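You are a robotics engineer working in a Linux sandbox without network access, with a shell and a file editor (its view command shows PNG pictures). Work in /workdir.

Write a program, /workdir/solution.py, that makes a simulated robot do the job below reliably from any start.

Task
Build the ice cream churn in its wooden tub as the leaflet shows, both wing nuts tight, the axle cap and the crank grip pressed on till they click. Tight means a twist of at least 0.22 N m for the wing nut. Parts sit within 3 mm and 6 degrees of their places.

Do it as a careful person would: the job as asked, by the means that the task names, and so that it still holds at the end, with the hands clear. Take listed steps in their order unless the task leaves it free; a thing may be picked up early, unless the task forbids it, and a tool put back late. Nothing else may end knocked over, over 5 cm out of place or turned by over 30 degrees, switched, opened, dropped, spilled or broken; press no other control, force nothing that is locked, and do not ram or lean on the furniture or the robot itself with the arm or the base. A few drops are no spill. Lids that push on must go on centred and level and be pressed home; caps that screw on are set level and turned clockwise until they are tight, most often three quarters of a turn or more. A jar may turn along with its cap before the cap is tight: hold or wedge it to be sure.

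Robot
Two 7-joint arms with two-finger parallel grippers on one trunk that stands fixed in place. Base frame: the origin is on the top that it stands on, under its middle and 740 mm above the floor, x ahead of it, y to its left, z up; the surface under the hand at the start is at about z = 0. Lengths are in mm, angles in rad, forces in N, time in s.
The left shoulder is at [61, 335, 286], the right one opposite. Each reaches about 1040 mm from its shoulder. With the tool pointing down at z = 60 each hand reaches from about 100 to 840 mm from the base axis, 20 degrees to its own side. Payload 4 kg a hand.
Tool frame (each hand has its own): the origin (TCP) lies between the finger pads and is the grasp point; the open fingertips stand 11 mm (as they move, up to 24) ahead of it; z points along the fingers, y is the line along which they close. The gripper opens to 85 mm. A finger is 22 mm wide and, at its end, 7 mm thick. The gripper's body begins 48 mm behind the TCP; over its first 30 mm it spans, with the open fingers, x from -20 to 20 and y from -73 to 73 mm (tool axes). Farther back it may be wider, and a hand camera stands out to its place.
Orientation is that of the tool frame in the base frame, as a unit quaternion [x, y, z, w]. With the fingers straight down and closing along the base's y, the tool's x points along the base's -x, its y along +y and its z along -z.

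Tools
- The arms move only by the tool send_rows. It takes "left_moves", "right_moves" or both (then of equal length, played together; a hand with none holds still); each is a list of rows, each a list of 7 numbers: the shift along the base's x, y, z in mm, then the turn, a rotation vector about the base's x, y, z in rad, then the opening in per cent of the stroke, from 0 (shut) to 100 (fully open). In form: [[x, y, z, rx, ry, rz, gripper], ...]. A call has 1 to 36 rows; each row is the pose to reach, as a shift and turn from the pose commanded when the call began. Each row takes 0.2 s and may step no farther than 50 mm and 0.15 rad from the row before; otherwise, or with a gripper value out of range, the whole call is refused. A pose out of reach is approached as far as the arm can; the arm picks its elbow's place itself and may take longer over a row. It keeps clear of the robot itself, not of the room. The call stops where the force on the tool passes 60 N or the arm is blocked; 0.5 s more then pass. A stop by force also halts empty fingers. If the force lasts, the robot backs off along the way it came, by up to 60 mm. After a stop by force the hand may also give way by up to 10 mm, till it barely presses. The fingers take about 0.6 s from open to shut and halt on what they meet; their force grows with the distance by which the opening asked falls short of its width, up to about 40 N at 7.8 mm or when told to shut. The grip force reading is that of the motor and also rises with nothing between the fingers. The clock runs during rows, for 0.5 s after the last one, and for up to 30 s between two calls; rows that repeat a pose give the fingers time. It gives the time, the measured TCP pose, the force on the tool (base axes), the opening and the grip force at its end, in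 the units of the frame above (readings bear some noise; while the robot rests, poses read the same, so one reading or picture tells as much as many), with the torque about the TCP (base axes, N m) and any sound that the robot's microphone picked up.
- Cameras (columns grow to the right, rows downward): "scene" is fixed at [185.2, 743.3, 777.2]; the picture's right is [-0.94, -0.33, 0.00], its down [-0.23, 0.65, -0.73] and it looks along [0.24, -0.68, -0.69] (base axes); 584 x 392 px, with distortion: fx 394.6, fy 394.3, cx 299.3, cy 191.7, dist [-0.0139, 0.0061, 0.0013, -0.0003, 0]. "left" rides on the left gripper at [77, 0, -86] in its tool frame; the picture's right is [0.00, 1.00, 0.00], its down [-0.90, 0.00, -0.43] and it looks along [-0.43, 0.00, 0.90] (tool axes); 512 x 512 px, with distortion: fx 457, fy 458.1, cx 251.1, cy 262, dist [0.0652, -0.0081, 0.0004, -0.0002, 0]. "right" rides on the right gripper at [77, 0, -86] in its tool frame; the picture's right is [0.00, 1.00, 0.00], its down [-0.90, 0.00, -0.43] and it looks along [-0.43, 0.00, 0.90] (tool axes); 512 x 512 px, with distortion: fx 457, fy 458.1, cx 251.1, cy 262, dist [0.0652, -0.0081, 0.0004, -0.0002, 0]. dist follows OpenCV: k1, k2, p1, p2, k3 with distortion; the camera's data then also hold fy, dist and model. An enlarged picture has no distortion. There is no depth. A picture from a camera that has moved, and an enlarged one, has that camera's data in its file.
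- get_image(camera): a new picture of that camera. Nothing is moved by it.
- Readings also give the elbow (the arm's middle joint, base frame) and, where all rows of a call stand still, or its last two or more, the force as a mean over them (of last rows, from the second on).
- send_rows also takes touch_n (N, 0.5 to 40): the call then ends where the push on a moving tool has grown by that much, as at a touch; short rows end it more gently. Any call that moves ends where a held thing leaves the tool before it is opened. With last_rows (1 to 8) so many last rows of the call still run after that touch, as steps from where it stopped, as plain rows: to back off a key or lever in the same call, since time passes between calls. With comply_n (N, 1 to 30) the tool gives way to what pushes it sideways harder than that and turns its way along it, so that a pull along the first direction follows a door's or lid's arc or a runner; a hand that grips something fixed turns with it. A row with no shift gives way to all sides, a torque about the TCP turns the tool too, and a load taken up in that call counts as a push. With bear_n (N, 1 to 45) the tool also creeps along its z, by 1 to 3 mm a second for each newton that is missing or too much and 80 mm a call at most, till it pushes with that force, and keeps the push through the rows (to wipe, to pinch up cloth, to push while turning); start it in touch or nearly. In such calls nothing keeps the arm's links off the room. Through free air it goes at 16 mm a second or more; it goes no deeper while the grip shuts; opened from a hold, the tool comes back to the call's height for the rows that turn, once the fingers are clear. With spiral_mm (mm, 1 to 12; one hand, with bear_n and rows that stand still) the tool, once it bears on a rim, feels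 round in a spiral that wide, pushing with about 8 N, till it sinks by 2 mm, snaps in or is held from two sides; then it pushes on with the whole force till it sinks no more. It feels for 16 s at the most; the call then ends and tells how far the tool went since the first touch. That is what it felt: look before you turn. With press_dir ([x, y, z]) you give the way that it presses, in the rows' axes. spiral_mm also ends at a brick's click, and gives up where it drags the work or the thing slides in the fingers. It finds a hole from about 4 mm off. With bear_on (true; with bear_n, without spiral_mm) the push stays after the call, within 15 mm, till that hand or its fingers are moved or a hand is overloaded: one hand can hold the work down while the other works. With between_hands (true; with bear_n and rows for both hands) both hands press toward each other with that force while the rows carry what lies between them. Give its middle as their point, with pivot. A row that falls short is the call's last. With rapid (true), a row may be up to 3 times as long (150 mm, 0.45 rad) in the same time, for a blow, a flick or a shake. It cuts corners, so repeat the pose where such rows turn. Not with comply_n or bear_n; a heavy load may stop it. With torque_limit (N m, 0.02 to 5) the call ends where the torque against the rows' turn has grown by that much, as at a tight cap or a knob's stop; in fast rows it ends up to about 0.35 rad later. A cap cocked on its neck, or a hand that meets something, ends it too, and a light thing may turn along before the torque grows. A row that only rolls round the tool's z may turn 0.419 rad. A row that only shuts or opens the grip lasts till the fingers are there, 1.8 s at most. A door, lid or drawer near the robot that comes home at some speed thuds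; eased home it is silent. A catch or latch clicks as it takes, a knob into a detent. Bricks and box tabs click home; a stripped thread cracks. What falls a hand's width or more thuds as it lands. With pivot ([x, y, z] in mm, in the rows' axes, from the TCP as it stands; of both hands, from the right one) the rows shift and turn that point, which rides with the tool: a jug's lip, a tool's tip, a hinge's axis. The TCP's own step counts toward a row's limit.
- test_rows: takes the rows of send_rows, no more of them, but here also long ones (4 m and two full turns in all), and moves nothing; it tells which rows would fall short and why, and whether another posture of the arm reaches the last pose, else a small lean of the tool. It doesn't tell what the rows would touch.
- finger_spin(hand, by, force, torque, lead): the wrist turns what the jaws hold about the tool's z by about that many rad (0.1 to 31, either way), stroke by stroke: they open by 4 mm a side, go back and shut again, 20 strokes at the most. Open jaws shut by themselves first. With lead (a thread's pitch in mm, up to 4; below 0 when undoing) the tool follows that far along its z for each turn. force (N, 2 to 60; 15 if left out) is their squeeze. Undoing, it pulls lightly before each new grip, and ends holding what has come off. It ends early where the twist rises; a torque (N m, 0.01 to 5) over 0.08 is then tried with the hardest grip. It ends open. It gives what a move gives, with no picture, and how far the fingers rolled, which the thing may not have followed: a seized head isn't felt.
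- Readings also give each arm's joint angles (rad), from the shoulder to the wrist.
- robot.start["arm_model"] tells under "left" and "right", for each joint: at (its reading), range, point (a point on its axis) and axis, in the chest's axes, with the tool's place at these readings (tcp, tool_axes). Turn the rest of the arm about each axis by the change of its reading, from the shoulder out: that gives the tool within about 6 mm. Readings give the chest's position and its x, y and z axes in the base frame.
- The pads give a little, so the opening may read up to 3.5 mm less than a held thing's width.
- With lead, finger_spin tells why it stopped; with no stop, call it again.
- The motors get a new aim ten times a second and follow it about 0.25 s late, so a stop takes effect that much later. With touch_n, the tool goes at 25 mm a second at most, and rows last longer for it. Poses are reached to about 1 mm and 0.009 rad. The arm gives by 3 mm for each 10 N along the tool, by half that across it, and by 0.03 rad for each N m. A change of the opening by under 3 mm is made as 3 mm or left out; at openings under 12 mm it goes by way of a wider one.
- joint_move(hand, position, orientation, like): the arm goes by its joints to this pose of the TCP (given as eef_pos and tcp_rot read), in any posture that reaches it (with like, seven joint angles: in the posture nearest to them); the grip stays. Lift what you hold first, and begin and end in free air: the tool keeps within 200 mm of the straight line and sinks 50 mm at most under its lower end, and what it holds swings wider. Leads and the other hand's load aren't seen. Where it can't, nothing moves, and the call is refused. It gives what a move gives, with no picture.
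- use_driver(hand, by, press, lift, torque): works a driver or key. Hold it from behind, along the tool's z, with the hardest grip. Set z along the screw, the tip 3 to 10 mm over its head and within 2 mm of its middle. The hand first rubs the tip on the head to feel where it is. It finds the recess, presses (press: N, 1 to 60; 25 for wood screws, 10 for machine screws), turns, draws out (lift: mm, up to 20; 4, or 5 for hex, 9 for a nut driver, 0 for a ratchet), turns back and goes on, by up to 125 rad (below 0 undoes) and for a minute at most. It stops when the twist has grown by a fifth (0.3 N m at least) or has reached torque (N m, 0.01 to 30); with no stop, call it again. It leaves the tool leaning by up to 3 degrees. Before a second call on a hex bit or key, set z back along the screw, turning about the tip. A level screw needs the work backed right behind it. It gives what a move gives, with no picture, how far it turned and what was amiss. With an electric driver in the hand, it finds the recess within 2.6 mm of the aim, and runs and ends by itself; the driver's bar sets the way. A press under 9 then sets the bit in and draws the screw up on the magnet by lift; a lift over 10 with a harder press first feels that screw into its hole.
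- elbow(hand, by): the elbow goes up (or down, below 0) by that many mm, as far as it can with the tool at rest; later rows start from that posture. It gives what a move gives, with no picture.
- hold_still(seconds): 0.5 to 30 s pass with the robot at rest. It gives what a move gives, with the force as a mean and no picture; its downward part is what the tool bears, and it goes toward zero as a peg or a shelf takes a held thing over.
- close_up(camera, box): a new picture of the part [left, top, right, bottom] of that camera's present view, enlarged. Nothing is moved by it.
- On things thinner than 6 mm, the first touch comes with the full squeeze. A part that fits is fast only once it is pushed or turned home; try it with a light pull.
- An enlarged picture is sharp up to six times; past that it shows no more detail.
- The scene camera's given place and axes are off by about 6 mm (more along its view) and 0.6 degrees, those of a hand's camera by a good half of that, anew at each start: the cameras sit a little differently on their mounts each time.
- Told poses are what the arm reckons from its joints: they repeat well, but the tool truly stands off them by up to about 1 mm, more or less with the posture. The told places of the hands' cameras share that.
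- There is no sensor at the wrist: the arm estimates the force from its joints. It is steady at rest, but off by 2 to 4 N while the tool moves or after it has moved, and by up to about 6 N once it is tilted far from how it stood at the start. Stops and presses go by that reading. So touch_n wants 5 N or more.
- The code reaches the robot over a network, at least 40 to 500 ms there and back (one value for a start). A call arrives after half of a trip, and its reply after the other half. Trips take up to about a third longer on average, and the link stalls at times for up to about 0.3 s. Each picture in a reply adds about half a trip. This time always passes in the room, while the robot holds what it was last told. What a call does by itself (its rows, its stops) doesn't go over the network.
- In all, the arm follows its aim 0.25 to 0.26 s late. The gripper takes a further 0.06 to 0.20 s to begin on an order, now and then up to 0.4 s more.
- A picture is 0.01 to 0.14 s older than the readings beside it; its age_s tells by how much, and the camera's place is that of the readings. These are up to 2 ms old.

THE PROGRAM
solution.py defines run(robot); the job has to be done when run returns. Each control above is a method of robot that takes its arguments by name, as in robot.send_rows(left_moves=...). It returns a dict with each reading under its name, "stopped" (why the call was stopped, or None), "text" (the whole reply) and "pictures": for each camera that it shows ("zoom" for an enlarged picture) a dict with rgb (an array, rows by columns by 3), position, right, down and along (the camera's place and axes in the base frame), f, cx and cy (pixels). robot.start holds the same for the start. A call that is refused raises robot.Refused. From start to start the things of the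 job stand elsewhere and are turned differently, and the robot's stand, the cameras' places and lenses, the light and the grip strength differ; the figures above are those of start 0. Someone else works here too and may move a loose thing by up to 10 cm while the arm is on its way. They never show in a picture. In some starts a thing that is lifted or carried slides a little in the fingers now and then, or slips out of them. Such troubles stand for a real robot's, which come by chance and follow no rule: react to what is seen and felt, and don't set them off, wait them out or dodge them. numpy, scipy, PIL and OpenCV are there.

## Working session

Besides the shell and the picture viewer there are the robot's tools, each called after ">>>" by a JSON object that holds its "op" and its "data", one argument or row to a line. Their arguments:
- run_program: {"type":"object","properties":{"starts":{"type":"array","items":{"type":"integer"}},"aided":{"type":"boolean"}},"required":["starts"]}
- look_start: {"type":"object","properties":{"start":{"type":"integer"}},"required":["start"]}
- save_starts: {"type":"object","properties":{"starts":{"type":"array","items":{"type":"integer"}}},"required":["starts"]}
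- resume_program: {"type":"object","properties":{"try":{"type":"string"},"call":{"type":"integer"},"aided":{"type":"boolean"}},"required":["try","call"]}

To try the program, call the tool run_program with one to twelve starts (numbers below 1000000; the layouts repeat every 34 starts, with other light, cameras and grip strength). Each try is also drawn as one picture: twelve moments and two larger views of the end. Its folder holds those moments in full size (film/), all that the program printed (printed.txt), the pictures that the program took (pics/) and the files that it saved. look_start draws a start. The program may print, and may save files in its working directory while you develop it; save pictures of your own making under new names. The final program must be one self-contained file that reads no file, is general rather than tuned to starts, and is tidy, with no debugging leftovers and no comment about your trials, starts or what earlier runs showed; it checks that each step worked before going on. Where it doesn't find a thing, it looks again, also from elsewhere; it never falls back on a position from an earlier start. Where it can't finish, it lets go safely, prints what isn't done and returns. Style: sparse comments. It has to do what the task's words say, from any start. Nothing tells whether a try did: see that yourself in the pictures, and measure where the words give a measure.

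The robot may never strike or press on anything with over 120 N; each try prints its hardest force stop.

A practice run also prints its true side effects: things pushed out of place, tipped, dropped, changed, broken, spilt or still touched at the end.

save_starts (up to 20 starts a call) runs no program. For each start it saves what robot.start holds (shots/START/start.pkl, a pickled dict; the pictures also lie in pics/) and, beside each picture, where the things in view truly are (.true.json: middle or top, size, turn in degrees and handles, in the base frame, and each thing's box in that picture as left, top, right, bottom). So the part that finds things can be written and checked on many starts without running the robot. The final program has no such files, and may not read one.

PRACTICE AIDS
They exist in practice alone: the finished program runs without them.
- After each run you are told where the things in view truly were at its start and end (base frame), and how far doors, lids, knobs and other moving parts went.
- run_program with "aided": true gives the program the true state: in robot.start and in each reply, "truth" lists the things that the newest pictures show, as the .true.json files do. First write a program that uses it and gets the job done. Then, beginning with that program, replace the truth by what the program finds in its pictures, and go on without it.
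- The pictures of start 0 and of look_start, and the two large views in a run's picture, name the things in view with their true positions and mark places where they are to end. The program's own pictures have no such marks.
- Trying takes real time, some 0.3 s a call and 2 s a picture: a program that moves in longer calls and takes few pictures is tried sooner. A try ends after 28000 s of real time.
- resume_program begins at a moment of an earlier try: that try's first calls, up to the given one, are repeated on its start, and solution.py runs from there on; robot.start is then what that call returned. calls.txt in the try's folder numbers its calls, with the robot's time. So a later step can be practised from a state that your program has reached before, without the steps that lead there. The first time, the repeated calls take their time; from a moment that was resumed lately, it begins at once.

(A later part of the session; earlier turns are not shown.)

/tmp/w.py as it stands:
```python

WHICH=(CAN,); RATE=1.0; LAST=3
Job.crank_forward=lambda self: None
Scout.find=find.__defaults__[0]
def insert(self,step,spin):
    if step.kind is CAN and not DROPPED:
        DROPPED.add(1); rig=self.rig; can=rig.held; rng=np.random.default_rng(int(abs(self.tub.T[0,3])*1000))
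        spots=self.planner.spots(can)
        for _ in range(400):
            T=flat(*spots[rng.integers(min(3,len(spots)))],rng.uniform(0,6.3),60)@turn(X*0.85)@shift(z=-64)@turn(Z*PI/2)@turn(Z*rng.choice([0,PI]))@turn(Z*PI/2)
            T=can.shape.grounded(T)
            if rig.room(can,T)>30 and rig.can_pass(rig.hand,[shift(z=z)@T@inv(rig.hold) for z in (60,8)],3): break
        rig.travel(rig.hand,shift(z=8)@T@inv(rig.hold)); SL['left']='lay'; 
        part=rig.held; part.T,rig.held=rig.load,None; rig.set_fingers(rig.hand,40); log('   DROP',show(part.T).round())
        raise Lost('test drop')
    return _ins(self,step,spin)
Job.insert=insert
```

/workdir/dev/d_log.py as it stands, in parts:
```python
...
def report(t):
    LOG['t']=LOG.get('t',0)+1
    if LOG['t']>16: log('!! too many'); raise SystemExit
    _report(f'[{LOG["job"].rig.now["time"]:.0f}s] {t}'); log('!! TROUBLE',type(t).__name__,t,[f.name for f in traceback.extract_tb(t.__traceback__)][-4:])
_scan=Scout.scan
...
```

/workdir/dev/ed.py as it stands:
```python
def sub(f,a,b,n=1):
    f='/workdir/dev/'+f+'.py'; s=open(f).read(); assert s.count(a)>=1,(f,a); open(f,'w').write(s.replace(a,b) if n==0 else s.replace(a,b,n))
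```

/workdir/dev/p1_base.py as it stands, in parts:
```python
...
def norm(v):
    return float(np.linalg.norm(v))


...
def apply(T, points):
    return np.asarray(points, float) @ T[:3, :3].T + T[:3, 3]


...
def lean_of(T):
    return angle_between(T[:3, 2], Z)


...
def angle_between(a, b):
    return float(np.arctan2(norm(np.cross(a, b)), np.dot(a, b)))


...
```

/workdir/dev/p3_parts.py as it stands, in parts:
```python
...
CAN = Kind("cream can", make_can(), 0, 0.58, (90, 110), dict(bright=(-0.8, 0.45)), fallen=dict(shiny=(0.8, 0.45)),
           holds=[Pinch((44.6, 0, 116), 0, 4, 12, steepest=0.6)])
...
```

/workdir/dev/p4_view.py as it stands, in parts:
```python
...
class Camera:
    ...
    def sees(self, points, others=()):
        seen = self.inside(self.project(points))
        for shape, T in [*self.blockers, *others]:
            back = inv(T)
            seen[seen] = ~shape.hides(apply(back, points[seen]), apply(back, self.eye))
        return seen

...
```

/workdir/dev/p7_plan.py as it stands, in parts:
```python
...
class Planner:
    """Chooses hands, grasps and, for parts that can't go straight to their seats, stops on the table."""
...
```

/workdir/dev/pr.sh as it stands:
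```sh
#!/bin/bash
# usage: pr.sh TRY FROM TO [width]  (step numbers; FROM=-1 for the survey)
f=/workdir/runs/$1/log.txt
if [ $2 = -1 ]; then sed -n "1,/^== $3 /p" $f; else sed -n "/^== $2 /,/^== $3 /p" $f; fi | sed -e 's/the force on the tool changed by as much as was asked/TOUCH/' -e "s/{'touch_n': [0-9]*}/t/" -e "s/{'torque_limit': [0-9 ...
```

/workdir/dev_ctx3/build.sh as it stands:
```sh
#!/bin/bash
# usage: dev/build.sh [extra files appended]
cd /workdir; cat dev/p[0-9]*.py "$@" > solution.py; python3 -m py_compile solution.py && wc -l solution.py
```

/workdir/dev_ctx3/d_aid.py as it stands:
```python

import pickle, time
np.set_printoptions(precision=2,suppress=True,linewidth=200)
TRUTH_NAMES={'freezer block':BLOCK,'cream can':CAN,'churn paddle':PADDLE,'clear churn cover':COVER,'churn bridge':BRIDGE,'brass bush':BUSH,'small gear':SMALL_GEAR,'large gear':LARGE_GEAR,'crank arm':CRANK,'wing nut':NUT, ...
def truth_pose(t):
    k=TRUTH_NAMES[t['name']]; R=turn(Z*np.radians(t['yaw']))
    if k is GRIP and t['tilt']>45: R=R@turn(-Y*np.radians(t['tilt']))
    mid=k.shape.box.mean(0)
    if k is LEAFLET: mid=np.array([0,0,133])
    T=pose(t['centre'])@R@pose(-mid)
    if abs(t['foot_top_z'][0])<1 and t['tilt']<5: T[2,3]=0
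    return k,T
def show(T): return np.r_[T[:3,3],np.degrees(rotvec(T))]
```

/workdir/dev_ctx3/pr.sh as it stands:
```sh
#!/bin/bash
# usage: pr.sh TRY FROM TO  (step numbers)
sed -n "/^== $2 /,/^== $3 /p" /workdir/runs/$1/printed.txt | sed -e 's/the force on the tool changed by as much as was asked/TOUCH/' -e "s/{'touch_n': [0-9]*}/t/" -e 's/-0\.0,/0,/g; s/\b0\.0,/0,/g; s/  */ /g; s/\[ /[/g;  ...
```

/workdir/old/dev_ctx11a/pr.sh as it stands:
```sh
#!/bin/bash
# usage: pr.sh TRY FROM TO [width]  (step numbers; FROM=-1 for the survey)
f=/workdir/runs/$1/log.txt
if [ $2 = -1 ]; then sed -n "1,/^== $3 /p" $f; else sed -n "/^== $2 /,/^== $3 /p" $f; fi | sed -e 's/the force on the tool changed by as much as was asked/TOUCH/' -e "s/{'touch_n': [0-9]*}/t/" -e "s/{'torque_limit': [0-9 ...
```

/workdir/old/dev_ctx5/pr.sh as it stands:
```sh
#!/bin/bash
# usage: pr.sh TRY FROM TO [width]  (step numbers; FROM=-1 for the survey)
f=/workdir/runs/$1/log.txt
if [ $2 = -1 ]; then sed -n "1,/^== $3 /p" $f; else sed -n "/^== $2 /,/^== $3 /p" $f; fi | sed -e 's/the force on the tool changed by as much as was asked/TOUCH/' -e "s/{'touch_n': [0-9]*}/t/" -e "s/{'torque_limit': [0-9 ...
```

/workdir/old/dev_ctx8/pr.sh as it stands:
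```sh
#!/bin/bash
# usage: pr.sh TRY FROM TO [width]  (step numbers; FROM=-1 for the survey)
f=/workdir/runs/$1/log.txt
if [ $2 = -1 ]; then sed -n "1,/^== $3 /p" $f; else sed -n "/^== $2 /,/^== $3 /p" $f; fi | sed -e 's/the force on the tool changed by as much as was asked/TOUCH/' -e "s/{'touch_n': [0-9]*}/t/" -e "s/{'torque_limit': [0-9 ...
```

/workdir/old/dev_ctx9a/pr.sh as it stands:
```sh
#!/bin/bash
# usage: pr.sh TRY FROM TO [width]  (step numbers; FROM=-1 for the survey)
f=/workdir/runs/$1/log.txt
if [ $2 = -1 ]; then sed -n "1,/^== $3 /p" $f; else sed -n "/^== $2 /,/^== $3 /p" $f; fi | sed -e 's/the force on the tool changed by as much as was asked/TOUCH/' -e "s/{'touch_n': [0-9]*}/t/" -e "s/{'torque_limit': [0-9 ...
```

```bash
cd /workdir; for s in 1 4 13 21; do echo "=== $s"; sed -n '/DROP/,$p' runs/042_start$s/log.txt | grep -E "DROP|TROUBLE|identify|FAILED|swivel|plan |pick|locate_app" | sed -E "s/ +/ /g; s/\['[^]]*\]//; s/!! TROUBLE//; s/-0\. /0 /g; s/\. / /g" | cut -c1-165 | head -28; done
```

```text
=== 1
 DROP [ 338 277 42 -25 55 -121.]
 test drop
 [59] identify/examine cream can ok=True seed=[417 197 46.] rank=19.5 rel=1.22 at [463.6 146.2 45.9 -97.4 60.7 111.1] lean=90 true-est=[-1.4 -0.5 0.1] yaw=-136.0 til
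 identify end [375 239 46.] -0.21
 identify end [464 146 46.] -0.95
 plan cream can right cost=6.3 w=4 tilt=57/34 from [375 239 46 90 25 44.] to [166 95 0 0 0 90.] cpu=38
 [60] locate_approach creamcan d=[-0.5 0 0 0 0 -0.2] sc=0.65>0.78/222 at [374.7 238.8 45.9 89.6 24.8 43.6] true-est=[-0.7 -0.4 0.1] yaw=-136.0 tilt=90
298 #190 pick r [0.0, 0.0, 0.0, 0.0] tcp=[493 176.1 63 ] F=[2.0, -2.0, 2.3] w=5.7 
 Lost the cream can left the fingers 
 [67] identify/examine cream can ok=True seed=[194 109 58.] rank=25.0 rel=1.35 at [193.6 109 0 0 0 160.4] lean=0 true-est=[-0.6 -1 0 ] yaw=-157.0 tilt=0 5s
 plan cream can right cost=0.1 w=4 tilt=0/0 from [194 109 0 0 0 115.] to [346 1 12 0 0 105.] cpu=48
 [68] locate_approach creamcan d=[ 0.1 0.2 0 0 0 0 ] sc=0.74>0.74/270 at [193.7 109.2 0 0 0 115.4] true-est=[-0.7 -1.2 0 ] yaw=-157.0 tilt=0
352 #224 pick r [0.0, 0.0, 0.0, 0.0] tcp=[174 149.3 128.8] F=[-0.7, 0.9, 1.3] w=3.6 
=== 4
 DROP [162 -29 42 -35 43 -95.]
 test drop
 [54] identify/examine cream can ok=True seed=[268 -63 46.] rank=17.8 rel=1.11 at [ 333.2 -85.8 45.9 -118 25.2 119.8] lean=90 true-est=[-0.7 0.9 0.1] yaw=-109.0 tilt
 identify end [212 -44 46.] -0.12
 identify end [333 -86 46.] -0.92
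 plan cream can right cost=6.4 w=4 tilt=56/34 from [212 -44 46 -63 81 -87.] to [209 -38 0 0 0 60.] cpu=35
 [55] locate_approach creamcan d=[-0.4 1 0 0 0 0.1] sc=0.56>0.80/338 at [211.8 -43 45.9 -63.5 81.3 -86.5] true-est=[-0.3 -0.2 0.1] yaw=-109.0 tilt=90
337 #174 pick r [0.0, 0.0, 0.0, 0.0] tcp=[ 317.7 -125.1 56.6] F=[0.8, 0.1, 0.7] w=5.6 
 [63] identify/examine cream can ok=True seed=[209 -35 58.] rank=26.4 rel=1.43 at [ 208.8 -35.9 0 0 0 -106 ] lean=0 true-est=[ 0.2 -0.1 0 ] yaw=-17.0 tilt=0 4s
 plan cream can right cost=0.7 w=4 tilt=0/0 from [209 -36 0 0 0 74.] to [345 100 12 0 0 105.] cpu=46
 [64] locate_approach creamcan d=[0 -0.9 0 0 0 0 ] sc=0.80>0.84/271 at [208.7 -36.8 0 0 0 74 ] true-est=[ 0.3 0.8 0 ] yaw=-17.0 tilt=0
 Missed the cream can is not where it was 
 [67] identify/examine cream can ok=True seed=[277 -79 58.] rank=25.3 rel=1.38 at [ 276.2 -79.5 0 0 0 -123.7] lean=0 true-est=[-0.2 0.5 0 ] yaw=-18.0 tilt=0 4s
 plan cream can right cost=0.7 w=4 tilt=0/0 from [276 -79 0 0 0 71.] to [345 100 12 0 0 105.] cpu=54
 [68] locate_approach creamcan d=[ 0 0.2 0 0 0 0 ] sc=0.85>0.87/275 at [276.2 -79.3 0 0 0 71.3] true-est=[-0.2 0.3 0 ] yaw=-18.0 tilt=0
442 #223 pick r [0.0, 0.0, 0.0, 0.0] tcp=[291 -36.2 128.3] F=[1.1, -1.0, -0.1] w=3.6 
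=== 13
 DROP [201 -19 42 -41 32 -72.]
 test drop
 [58] identify/examine cream can ok=True seed=[324 -13 46.] rank=21.7 rel=1.30 at [253.9 -19.7 45.9 -13.3 89 -4.3] lean=90 true-est=[-1.6 -0.7 0.1] yaw=-84.0 tilt=90
 identify end [381 -7 46.] -0.95
 identify end [254 -20 46.] -0.17
 plan cream can right cost=15.2 w=4 tilt=62/34 from [254 -20 46 92 55 97.] to [247 -9 0 0 0 60.] cpu=33
 [59] locate_approach creamcan d=[-0.1 -1.2 0 0 0 0.3] sc=0.57>0.79/44 at [253.8 -20.9 45.9 92 55.7 97.4] true-est=[-1.4 0.1 0.1] yaw=-84.0 tilt=90
 Missed the cream can is not where it was 
 [63] identify/examine cream can ok=True seed=[312 -13 46.] rank=19.8 rel=1.23 at [ 380.9 -6.7 45.9 -119.2 -24.5 121.1] lean=90 true-est=[-1.2 -0.9 0.1] yaw=-84.0 ti
 identify end [253 -19 46.] -0.18
 identify end [381 -7 46.] -0.95
 plan cream can right cost=16.5 w=4 tilt=68/34 from [253 -19 46 102 46 106.] to [247 -9 0 0 0 60.] cpu=42
 [64] locate_approach creamcan d=[ 0.1 -0.8 0 0 0 -0.7] sc=0.45>0.64/56 at [253.6 -20.2 45.9 102.2 45 105.7] true-est=[-1.3 0.6 0.1] yaw=-84.0 tilt=90
 Missed the cream can is not where it was 
 [68] identify/examine cream can ok=True seed=[311 -13 46.] rank=20.3 rel=1.27 at [ 381.1 -6.6 45.9 -119.3 -24.6 121.1] lean=90 true-est=[-1.4 -0.9 0.1] yaw=-84.0 ti
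 identify end [254 -20 46.] -0.17
 identify end [381 -7 46.] -0.95
 plan cream can right cost=17.5 w=4 tilt=68/34 from [254 -20 46 102 46 106.] to [247 -9 0 0 0 -90.] cpu=50
 [69] locate_approach creamcan d=[-0.8 -1.1 0 0 0 -0.2] sc=0.34>0.82/196 at [252.9 -20.7 45.9 102.1 45.6 106.1] true-est=[-0.6 0.5 0.1] yaw=-84.0 tilt=90
495 #250 pick r [0.0, 0.0, 0.0, 0.0] tcp=[376.6 16.8 83.3] F=[0.7, -2.2, -4.0] w=5.2 
 [75] identify/examine cream can ok=True seed=[250 -8 58.] rank=26.2 rel=1.42 at [ 250 -8.8 0 0 0 -112 ] lean=0 true-est=[-1 -0.2 0 ] yaw=-43.0 tilt=0 4s
 plan cream can right cost=1.1 w=4 tilt=0/0 from [250 -9 0 0 0 53.] to [ 351 -215 12 0 0 -15.] cpu=58
 [76] locate_approach creamcan d=[ 0.1 -0.4 0 0 0 0 ] sc=0.82>0.87/254 at [250.1 -9.2 0 0 0 53 ] true-est=[-1.1 0.2 0 ] yaw=-43.0 tilt=0
553 #279 pick r [0.0, 0.0, 0.0, 0.0] tcp=[276.8 26.3 129 ] F=[0.5, 1.8, -0.2] w=3.7 
=== 21
 DROP [305 221 42 49 -2 -4.]
 test drop
 [53] identify/examine cream can ok=True seed=[307 102 46.] rank=20.9 rel=1.26 at [304.2 171.6 45.9 69.3 67.2 -63.2] lean=90 true-est=[-0.7 0.3 0.1] yaw=-177.0 tilt=
 identify end [311 44 46.] -0.89
 identify end [304 172 46.] -0.4
238 #152 swivel l [0.0, 0.0, 0.0, 0.0] tcp=[308.4 113.6 128.5] F=[-0.6, -0.5, 0.1] w=78.0 
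244 #153 swivel l [0.0, -0.0, -51.0, 0.0] {'touch_n': 7} tcp=[309.6 113.2 83.7] F=[-0.8, 1.2, 12.6] w=75.9 the force on the tool changed by as much as was asked 
245 #154 swivel l [0.0, 0.0, 0.0, 0.0] tcp=[308 113.8 81.8] F=[-2.0, -0.5, 5.7] w=77.5 the held thing left the tool 
245 #155 swivel l [-0.2, 0.1, -0.9, 0.0] {'touch_n': 20} tcp=[308.1 113.8 81.8] F=[-2.3, 0.0, 8.4] w=77.5 
247 #156 swivel l [0.0, 0.0, 0.0, 0.5] {'torque_limit': 1.5} tcp=[308.8 112.9 83.7] F=[0.9, 1.7, 12.1] w=76.4 
 [57] identify/examine cream can ok=True seed=[312 115 46.] rank=19.4 rel=1.30 at [280.8 163.4 45.9 25.5 93.7 -65.9] lean=90 true-est=[-0.8 -0.2 0.1] yaw=-148.0 tilt
 identify end [349 55 46.] -0.95
 identify end [281 163 46.] -0.31
 plan cream can right cost=4.2 w=4 tilt=56/34 from [281 163 46 88 23 27.] to [302 173 0 0 0 90.] cpu=43
 [58] locate_approach creamcan d=[ 1.6 -1.1 0 0 0 0.1] sc=0.61>0.88/202 at [282.4 162.3 45.9 88.1 23.4 27.2] true-est=[-2.5 0.9 0.1] yaw=-148.0 tilt=90
319 #191 pick r [0.0, 0.0, 0.0, 0.0] tcp=[387.2 78.7 54.8] F=[0.3, -1.1, 2.4] w=5.2 
 [65] identify/examine cream can ok=True seed=[303 173 58.] rank=26.1 rel=1.42 at [303.7 172.9 0 0 0 -4.9] lean=0 true-est=[-1.7 0.1 0 ] yaw=-9.0 tilt=0 4s
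 plan cream can right cost=1.1 w=4 tilt=0/0 from [304 173 0 0 0 145.] to [247 -99 12 0 0 75.] cpu=53
 [66] locate_approach creamcan d=[0 0.6 0 0 0 0 ] sc=0.79>0.82/255 at [303.7 173.5 0 0 0 145.1] true-est=[-1.7 -0.5 0 ] yaw=-9.0 tilt=0
372 #222 pick r [0.0, 0.0, 0.0, 0.0] tcp=[266.2 198.1 129 ] F=[0.0, -1.2, 2.6] w=3.6 
```

```bash
cd /workdir; cat > /tmp/e.py <<'E'
from ed import sub
sub('p9_job','''        if score < 0.55 * kind.clarity:
            raise Missed''','''        if score < 0.55 * kind.clarity * min(1, 0.1 + 1.5 * first.sees(points, others).mean()):
            raise Missed''')
E
cd dev; PYTHONPATH=. python3 /tmp/e.py; cd ..
cat >> /tmp/w.py <<'E'
_ts=Planner.to_stop; _pr=Planner.prospect
def to_stop(self,part,step,seat):
    if part.kind is CAN and lean_of(part.T)>1.3 and 'forced' not in SL: SL['forced']=part.middle; return None
    return _ts(self,part,step,seat)
def prospect(self,part,T):
    if norm(part.middle-SL.get('forced',0))<1 and (norm(apply(T,part.shape.middle)-part.middle)<80 or angle_between(T[:3,2],part.T[:3,2])<0.8): return False
    return _pr(self,part,T)
Planner.to_stop=to_stop; Planner.prospect=prospect
E
dev/build.sh dev/d_aid.py dev/d_log.py dev/d_slip.py /tmp/w.py
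```

```text
2703 solution.py
```

>>> {"op": "run_program", "data": {
  "starts": [2,8,13,17],
  "aided": true
}}

```text
start 2: the program ran to its end; ended at 543 s after 296 calls; force stops 0; side effects: none; picture: runs/043_start2/film.png
truly, at the start (base frame, mm): freezer block middle [237.0, 223.0, 66.0], turned -135.0 degrees; freezer block middle [538.0, 265.0, 66.0], turned 172.0 degrees; cream can middle [488.0, 144.0, 64.0], turned 0.0 degrees; churn paddle middle [288.0, -155.0, 86.0], turned -67.0 degrees; clear churn cover middle [219.0, 359.0, 11.0], turned 178.0 degrees; churn bridge middle [511.0, -290.0, 26.0], turned -88.0 degrees; brass bush middle [354.0, 273.0, 9.0], turned 154.0 degrees; small gear middle [328.0, 372.0, 5.0], turned -15.0 degrees; large gear middle [133.0, -241.0, 11.0], turned -98.0 degrees; crank arm middle [403.0, -248.0, 15.0], turned -89.0 degrees; wing nut middle [413.0, 287.0, 9.0], turned -54.0 degrees; wing nut middle [100.0, 195.0, 9.0], turned -142.0 degrees; axle cap middle [53.0, -94.0, 8.0], turned -99.0 degrees; wooden crank grip middle [301.0, -300.0, 12.0], turned 72.0 degrees; churn tub middle [295.0, 50.0, 90.0], turned -90.0 degrees; leaflet middle [697.0, 66.0, 133.0], turned -90.0 degrees
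truly, at the end (base frame, mm): freezer block middle [230.0, 51.0, 78.0], turned -91.0 degrees; freezer block middle [362.0, 51.0, 78.0], turned 90.0 degrees; cream can middle [295.0, 49.0, 76.0], turned -1.0 degrees; churn paddle middle [288.0, -155.0, 86.0], turned -67.0 degrees; clear churn cover middle [219.0, 359.0, 11.0], turned 178.0 degrees; churn bridge middle [511.0, -290.0, 26.0], turned -88.0 degrees; brass bush middle [354.0, 273.0, 9.0], turned 154.0 degrees; small gear middle [328.0, 372.0, 5.0], turned -15.0 degrees; large gear middle [133.0, -241.0, 11.0], turned -98.0 degrees; crank arm middle [403.0, -248.0, 15.0], turned -89.0 degrees; wing nut middle [413.0, 290.0, 9.0], turned -50.0 degrees; wing nut middle [100.0, 195.0, 9.0], turned -142.0 degrees; axle cap middle [53.0, -94.0, 8.0], turned -99.0 degrees; wooden crank grip middle [301.0, -300.0, 12.0], turned 72.0 degrees
done

start 8: the program ran to its end; ended at 847 s after 402 calls; force stops 0; side effects: none; picture: runs/043_start8/film.png
truly, at the start (base frame, mm): freezer block middle [735.0, -161.0, 66.0], turned 90.0 degrees; freezer block middle [947.0, -267.0, 66.0], turned 39.0 degrees; cream can middle [580.0, -180.0, 64.0], turned 14.0 degrees; churn paddle middle [277.0, 169.0, 86.0], turned 111.0 degrees; clear churn cover middle [797.0, -49.0, 11.0], turned -98.0 degrees; churn bridge middle [192.0, -163.0, 26.0], turned 122.0 degrees; brass bush middle [716.0, 51.0, 9.0], turned 135.0 degrees; small gear middle [793.0, -221.0, 5.0], turned 51.0 degrees; large gear middle [358.0, -10.0, 11.0], turned -41.0 degrees; crank arm middle [452.0, -224.0, 15.0], turned 4.0 degrees; wing nut middle [465.0, 179.0, 9.0], turned 105.0 degrees; wing nut middle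 [437.0, -160.0, 9.0], turned -108.0 degrees; axle cap middle [484.0, -126.0, 8.0], turned -91.0 degrees; wooden crank grip middle [323.0, -97.0, 12.0], turned 125.0 degrees; leaflet middle [509.0, -394.0, 133.0], turned -177.0 degrees; churn tub middle [550.0, 5.0, 90.0], turned -180.0 degrees
truly, at the end (base frame, mm): freezer block middle [550.0, -60.0, 78.0], turned -180.0 degrees; freezer block middle [550.0, 72.0, 78.0], turned 0.0 degrees; cream can middle [551.0, 6.0, 76.0], turned -128.0 degrees; churn paddle middle [277.0, 169.0, 86.0], turned 111.0 degrees; clear churn cover middle [797.0, -49.0, 11.0], turned -98.0 degrees; churn bridge middle [192.0, -163.0, 26.0], turned 122.0 degrees; brass bush middle [716.0, 51.0, 9.0], turned 135.0 degrees; small gear middle [793.0, -221.0, 5.0], turned 51.0 degrees; large gear middle [358.0, -10.0, 11.0], turned -41.0 degrees; crank arm middle [452.0, -224.0, 15.0], turned 4.0 degrees; wing nut middle [465.0, 179.0, 9.0], turned 105.0 degrees; wing nut middle [437.0, -160.0, 9.0], turned -108.0 degrees; axle cap middle [484.0, -126.0, 8.0], turned -91.0 degrees; wooden crank grip middle [323.0, -97.0, 12.0], turned 125.0 degrees
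Trouble: [270s] the freezer block left the fingers.
Trouble: [739s] the cream can is not where it was.
done

start 13: the program ran to its end; ended at 888 s after 413 calls; force stops 0; side effects: none; picture: runs/043_start13/film.png
truly, at the start (base frame, mm): freezer block middle [326.0, 18.0, 66.0], turned -122.0 degrees; freezer block middle [172.0, 156.0, 66.0], turned -125.0 degrees; cream can middle [513.0, -142.0, 64.0], turned -147.0 degrees; churn paddle middle [194.0, -364.0, 86.0], turned -156.0 degrees; churn bridge middle [658.0, -345.0, 26.0], turned 124.0 degrees; brass bush middle [129.0, -68.0, 9.0], turned -15.0 degrees; large gear middle [591.0, -514.0, 11.0], turned 2.0 degrees; crank arm middle [485.0, -444.0, 15.0], turned -152.0 degrees; wing nut middle [315.0, 130.0, 9.0], turned -159.0 degrees; wing nut middle [352.0, -550.0, 9.0], turned -164.0 degrees; axle cap middle [719.0, -220.0, 8.0], turned -21.0 degrees; wooden crank grip middle [451.0, -340.0, 12.0], turned 128.0 degrees; leaflet middle [641.0, 47.0, 133.0], turned -45.0 degrees; churn tub middle [350.0, -216.0, 90.0], turned -45.0 degrees
truly, at the end (base frame, mm): freezer block middle [397.0, -168.0, 78.0], turned 135.0 degrees; freezer block middle [355.0, -237.0, 60.0], turned 157.0 degrees; cream can middle [247.0, -9.0, 64.0], turned -16.0 degrees; churn paddle middle [194.0, -364.0, 86.0], turned -156.0 degrees; clear churn cover middle [67.0, 111.0, 11.0], turned 68.0 degrees; churn bridge middle [668.0, -362.0, 26.0], turned 129.0 degrees; brass bush middle [129.0, -68.0, 9.0], turned -15.0 degrees; small gear middle [171.0, -157.0, 5.0], turned -167.0 degrees; large gear middle [591.0, -514.0, 11.0], turned 2.0 degrees; crank arm middle [485.0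, -444.0, 15.0], turned -152.0 degrees; wing nut middle [315.0, 130.0, 9.0], turned -159.0 degrees; wing nut middle [352.0, -550.0, 9.0], turned -164.0 degrees; axle cap middle [719.0, -220.0, 8.0], turned -21.0 degrees; wooden crank grip middle [451.0, -340.0, 12.0], turned 128.0 degrees
Trouble: [228s] the freezer block left the fingers.
Trouble: [256s] the freezer block can't be taken from where it is.
Trouble: [299s] the freezer block can't be taken from where it is.
Trouble: [347s] the freezer block can't be taken from where it is.
FAILED freezer block
Trouble: [713s] something is in the way.
Trouble: [736s] something is in the way.
Trouble: [760s] something is in the way.
Trouble: [814s] something is in the way.
Trouble: [838s] something is in the way.
FAILED cream can
Trouble: [861s] stop.
gave up ['the cream can', 'the paddle']

start 17: the program ran to its end; ended at 502 s after 287 calls; force stops 0; side effects: none; picture: runs/043_start17/film.png
truly, at the start (base frame, mm): freezer block middle [317.0, 245.0, 66.0], turned -97.0 degrees; freezer block middle [178.0, 84.0, 66.0], turned 131.0 degrees; cream can middle [530.0, -337.0, 64.0], turned 167.0 degrees; churn paddle middle [671.0, 160.0, 86.0], turned 89.0 degrees; clear churn cover middle [481.0, 129.0, 11.0], turned -121.0 degrees; churn bridge middle [916.0, 66.0, 26.0], turned 28.0 degrees; brass bush middle [273.0, -62.0, 9.0], turned -83.0 degrees; small gear middle [547.0, -211.0, 5.0], turned 55.0 degrees; large gear middle [985.0, -88.0, 11.0], turned 39.0 degrees; crank arm middle [872.0, -75.0, 15.0], turned -88.0 degrees; wing nut middle [650.0, 77.0, 9.0], turned 27.0 degrees; wing nut middle [723.0, -212.0, 9.0], turned -121.0 degrees; axle cap middle [668.0, -224.0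, 8.0], turned -52.0 degrees; wooden crank grip middle [744.0, -339.0, 12.0], turned -116.0 degrees; churn tub middle [600.0, -55.0, 90.0], turned 0.0 degrees; leaflet middle [619.0, 334.0, 133.0], turned -1.0 degrees
truly, at the end (base frame, mm): freezer block middle [575.0, 1.0, 78.0], turned -180.0 degrees; freezer block middle [576.0, -130.0, 78.0], turned 0.0 degrees; cream can middle [576.0, -63.0, 76.0], turned 29.0 degrees; churn paddle middle [671.0, 160.0, 86.0], turned 89.0 degrees; clear churn cover middle [481.0, 129.0, 11.0], turned -121.0 degrees; churn bridge middle [916.0, 66.0, 26.0], turned 28.0 degrees; brass bush middle [273.0, -62.0, 9.0], turned -83.0 degrees; small gear middle [547.0, -211.0, 5.0], turned 55.0 degrees; large gear middle [985.0, -88.0, 11.0], turned 39.0 degrees; crank arm middle [872.0, -75.0, 15.0], turned -88.0 degrees; wing nut middle [650.0, 77.0, 9.0], turned 27.0 degrees; wing nut middle [723.0, -212.0, 9.0], turned -121.0 degrees; axle cap middle [668.0, -224.0, 8.0], turned -52.0 degrees; wooden crank grip middle [744.0, -339.0, 12.0], turned -116.0 degrees
done
```

```bash
cd /workdir; for s in 2 8 13 17; do echo "=== $s"; sed -n '/DROP/,$p' runs/043_start$s/log.txt | grep -E "TROUBLE|identify/|FAILED|swivel" | sed -E "s/ +/ /g; s/\['[^]]*\]//; s/!! TROUBLE//; s/-0\. /0 /g; s/\. / /g; s/the force on the tool changed by as much as was asked/TOUCH/" | cut -c1-150 | head -16; done; bash dev/pr.sh 043_start13 1 2 170 | grep -E "plan|TROUBLE|identify|swing|marked"
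```

```text
=== 2
 test drop
 [52] identify/examine cream can ok=False seed=[373 185 44.] rank=1.9 rel=0.12 at [ 372.4 237.7 38.9 44.9 48.8 -108.5] lean=56 true-est=[ 71 50.9 -29 
 [59] identify/examine cream can ok=True seed=[438 236 46.] rank=15.6 rel=1.08 at [368.2 226.7 43.1 -12.8 88.9 1.6] lean=90 true-est=[0.6 0.1 2.6] yaw
362 #197 swivel l [0.0, 0.0, 0.0, 0.0] tcp=[437.3 236.8 128.2] F=[1.1, -0.3, -0.2] w=78.4 
368 #198 swivel l [0.0, -0.0, -50.9, 0.0] {'touch_n': 7} tcp=[438.6 236.2 83.2] F=[-1.4, 1.4, 6.5] w=76.8 TOUCH 
369 #199 swivel l [0.0, 0.0, 0.0, 0.0] tcp=[439.1 235.9 85.9] F=[-1.5, 0.9, 12.8] w=74.0 
374 #200 swivel l [100.8, -0.5, 1.2, 0.0] {'touch_n': 20} tcp=[537.6 235.8 87.1] F=[-5.0, 1.4, 13.0] w=72.8 
377 #201 swivel l [0.0, 0.0, 0.0, -1.0] {'torque_limit': 1.5} tcp=[540.5 235.6 88.9] F=[-0.3, 0.8, 13.3] w=72.4 
 [63] identify/examine cream can ok=True seed=[535 245 46.] rank=19.9 rel=1.24 at [495.7 287.4 45.9 25.3 90.8 -51.4] lean=90 true-est=[0 0.7 0.1] yaw=
 [72] identify/examine cream can ok=True seed=[473 -61 58.] rank=26.6 rel=1.44 at [472.7 -61.5 0 0 0 -44.2] lean=0 true-est=[ 0.3 0.5 0 ] yaw=-45.0 ti
=== 8
 test drop
 [77] identify/examine cream can ok=True seed=[ 573 -154 46.] rank=16.8 rel=1.02 at [ 520.3 -128.6 45.9 16.8 89.4 -24.5] lean=90 true-est=[ 0.3 -1 0.1
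528 #256 swivel r [0.0, 0.0, 0.0, 0.0] tcp=[ 582.6 -160.7 128.2] F=[-1.8, -0.1, 1.2] w=77.9 
534 #257 swivel r [0.0, 0.1, -50.9, 0.0] {'touch_n': 7} tcp=[ 582.6 -160.6 81.9] F=[-1.1, -1.5, 0.5] w=77.9 TOUCH 
536 #258 swivel r [0.0, 0.0, 0.0, 0.0] tcp=[ 583.9 -160.1 87.5] F=[-2.3, 0.0, 9.1] w=72.5 
541 #259 swivel r [100.7, 0.2, 1.2, 0.0] {'touch_n': 20} tcp=[ 683.4 -160.2 87.3] F=[-3.0, -1.3, 8.0] w=72.5 
543 #260 swivel r [0.0, 0.0, 0.0, -1.3] {'torque_limit': 1.5} tcp=[ 685.7 -159 90.6] F=[-2.1, -1.7, 0.0] w=70.8 the held thing left the tool 
 [81] identify/examine cream can ok=True seed=[ 675 -143 46.] rank=15.9 rel=1.10 at [ 724.9 -192.1 43.2 -100.7 20.2 87.3] lean=89 true-est=[ 1 -1.4 2.
604 #286 swivel r [0.0, 0.0, 0.0, 0.0] tcp=[ 682.9 -152.2 128.5] F=[0.0, -1.6, 1.9] w=78.3 
611 #287 swivel r [-0.1, -0.1, -51.0, -0.0] {'touch_n': 7} tcp=[ 683 -152.2 79.7] F=[-0.6, -0.4, 5.0] w=79.2 
612 #288 swivel r [0.0, 0.0, 0.0, 0.0] tcp=[ 684.5 -150.6 83.7] F=[-0.7, -0.1, 9.4] w=76.0 
613 #289 swivel r [1.0, 0.9, 1.2, 0.0] {'touch_n': 20} tcp=[ 684.9 -150.2 83.7] F=[-2.5, -0.5, 8.6] w=76.0 
615 #290 swivel r [0.0, 0.0, 0.0, 0.8] {'torque_limit': 1.5} tcp=[ 685.5 -150.6 86 ] F=[-1.8, -1.6, 10.7] w=74.3 
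 [85] identify/examine cream can ok=True seed=[ 674 -154 46.] rank=18.4 rel=1.15 at [ 744.1 -154.5 45.9 -124.8 -5.7 124.8] lean=90 true-est=[ 0.9 -1.3
 [92] identify/examine cream can ok=True seed=[249 36 58.] rank=25.2 rel=1.37 at [248.8 34.8 0 0 0 1.4] lean=0 true-est=[-0.8 0.2 0 ] yaw=140.0 tilt=0
 Missed the cream can is not where it was 
=== 13
 test drop
 [60] identify/examine cream can ok=True seed=[ 525 -116 46.] rank=19.1 rel=1.23 at [488.7 -69.9 45.9 28.8 90.3 -54.6] lean=90 true-est=[-1.3 -0.1 0.1
452 #206 swivel l [0.0, 0.0, 0.0, 0.0] tcp=[ 525 -115.4 128.5] F=[-0.4, -2.6, 1.0] w=78.4 
458 #207 swivel l [-0.3, -0.1, -51.1, 0.0] {'touch_n': 7} tcp=[ 526.5 -116.5 87.2] F=[0.2, 0.4, 9.4] w=72.5 TOUCH 
459 #208 swivel l [0.0, 0.0, 0.0, 0.0] tcp=[ 526.6 -115.4 83.8] F=[1.6, -0.4, 4.8] w=75.8 
464 #209 swivel l [1.1, -99.8, -1.2, 0.0] {'touch_n': 20} tcp=[ 526.8 -214.6 86.6] F=[-0.1, 4.1, 10.2] w=74.4 
468 #210 swivel l [0.0, 0.0, 0.0, -1.0] {'torque_limit': 1.5} tcp=[ 526.2 -216.3 83.3] F=[0.8, -1.4, 3.3] w=76.2 the held thing left the tool 
 [66] identify/search_churn cream can ok=False seed=[ 357 -242 68.] rank=7.5 rel=0.44 at [ 351 -213 9.4 13.3 8 -30.2] lean=15 true-est=[163.3 7.2 -25.
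 [67] identify/examine cream can ok=False seed=[ 461 -250 52.] rank=4.2 rel=0.31 at [ 444.2 -268.7 45.9 -68.8 65.2 54.8] lean=90 true-est=[ 65.7 -16.7
 [75] identify/examine cream can ok=True seed=[ 522 -217 46.] rank=21.4 rel=1.30 at [ 544.4 -163 45.9 79.3 72.7 -97.5] lean=90 true-est=[-0.9 0.2 0.1]
 [82] identify/examine cream can ok=True seed=[245 -6 58.] rank=25.7 rel=1.40 at [ 246.1 -7 0 0 0 -106.7] lean=0 true-est=[-1.1 -1 0 ] yaw=102.0 tilt=
 Trouble something is in the way 
 Trouble something is in the way 
 Trouble something is in the way 
 Trouble something is in the way 
 Trouble something is in the way 
=== 17
 test drop
 [74] identify/examine cream can ok=True seed=[ 356 -112 46.] rank=22.3 rel=1.35 at [ 390.1 -159.6 45.9 -91.4 60.1 101.4] lean=90 true-est=[ 0.2 -0.1 
329 #198 swivel l [0.0, 0.0, 0.0, 0.0] tcp=[ 357.5 -112.1 129 ] F=[0.5, 0.7, -0.6] w=78.4 
335 #199 swivel l [-0.6, -0.1, -51.3, 0.0] {'touch_n': 7} tcp=[ 356.2 -113 81.7] F=[-0.4, -0.4, 1.4] w=80.4 TOUCH 
336 #200 swivel l [0.0, 0.0, 0.0, 0.0] tcp=[ 356.8 -113.1 85.9] F=[0.2, 1.5, 7.6] w=73.9 
342 #201 swivel l [-49.5, -86.9, 1.2, -0.0] {'touch_n': 20} tcp=[ 308.4 -200.9 89.9] F=[1.6, 2.0, 6.7] w=70.0 
344 #202 swivel l [0.0, 0.0, 0.0, -1.0] {'torque_limit': 1.5} tcp=[ 306.6 -200 82.5] F=[-0.7, 0.6, 3.9] w=80.4 the held thing left the tool 
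 [78] identify/examine cream can ok=True seed=[ 303 -204 46.] rank=18.9 rel=1.18 at [ 328.8 -138.5 45.9 84.2 58.3 -84.2] lean=90 true-est=[-0.3 0.4 0.
 [85] identify/examine cream can ok=True seed=[299 82 58.] rank=25.6 rel=1.39 at [299.6 81.1 0 0 0 -61.9] lean=0 true-est=[ 0.4 -0.1 0 ] yaw=43.0 tilt
 plan freezer block right cost=3.5 w=48 tilt=0/0 from [172 157 0 0 0 -126.] to [304 -263 12 0 0 135.] cpu=25
224 #116 swing r J part=[174.7 155.7 189.6] F=[0.5,1.9,-1.9] w=48.1 
228 #117 swing r J part=[296.6 -260.6 195.7] F=[0.8,1.0,-0.2] w=0.0 the held thing left the tool thud
!! TROUBLE Lost the freezer block left the fingers ['swing_','swing','call','call']
 [47] marked [[357.0,-242.0,68.0]]
 [48] identify/search_churn freezer block ok=True seed=[357 -242 68.] rank=15.4 rel=0.85 at [342.9 -283.8 96.3 -123 25.8 -1.8] lean=126 true-est=[-2.3 -6 2.9] yaw=159.0 t
!! TROUBLE Stuck the freezer block can't be taken from where it is ['build','advance','shove','to_shove']
 [49] marked [[357.0,-242.0,68.0]]
 [50] identify/search_churn freezer block ok=True seed=[357 -242 68.] rank=15.3 rel=0.93 at [366.4 -186.3 25.7 -2.1 -74.7 140.6] lean=55 true-est=[-1 0.6 -2.2] yaw=159.0 
!! TROUBLE Stuck the freezer block can't be taken from where it is ['build','advance','shove','to_shove']
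 [51] marked [[357.0,-234.0,60.0]]
 [52] identify/search_churn freezer block ok=True seed=[357 -234 60.] rank=15.1 rel=0.91 at [366 -186.9 25.9 -2.2 -74.5 140.8] lean=55 true-est=[-0.6 0.9 -2.7] yaw=159.0 
!! TROUBLE Stuck the freezer block can't be taken from where it is ['build','advance','shove','to_shove']
```

```bash
cd /workdir; ls dev; wc -l dev/p*.py; ls runs | tail -15; cat dev/build.sh
```

```text
build.sh
c1.py
c2.py
c3.py
d_aid.py
d_data.py
d_drop.py
d_fit.py
d_fm.py
d_log.py
d_rec.py
d_sift.py
d_slip.py
d_state.py
drops.sh
e1.py
e2.py
e3.py
e4.py
e5.py
e6.py
ed.py
fake.py
layout.py
m.py
mount0.pkl
mount0b.pkl
p1_base.py
p2_shape.py
p3_parts.py
p4_view.py
p5_arm.py
p6_rig.py
p7_plan.py
p8_scout.py
p9_job.py
pr.sh
ref_mounts.pkl
resume.py
s1.py
sc.py
stats.py
t.py
t2.py
t3.py
t4.py
t5.py
t6.py
u.py
x0.py
x1.py
   154 dev/p1_base.py
   171 dev/p2_shape.py
   224 dev/p3_parts.py
   406 dev/p4_view.py
    55 dev/p5_arm.py
   313 dev/p6_rig.py
   245 dev/p7_plan.py
   261 dev/p8_scout.py
   612 dev/p9_job.py
  2441 total
040_start26
040_start4
040_start7
041_start13
041_start17
041_start21
041_start4
042_start1
042_start13
042_start21
042_start4
043_start13
043_start17
043_start2
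043_start8
#!/bin/bash
# usage: dev/build.sh [extra files appended]
cd /workdir; cat dev/p[0-9]*.py "$@" > solution.py; python3 -m py_compile solution.py && wc -l solution.py
```

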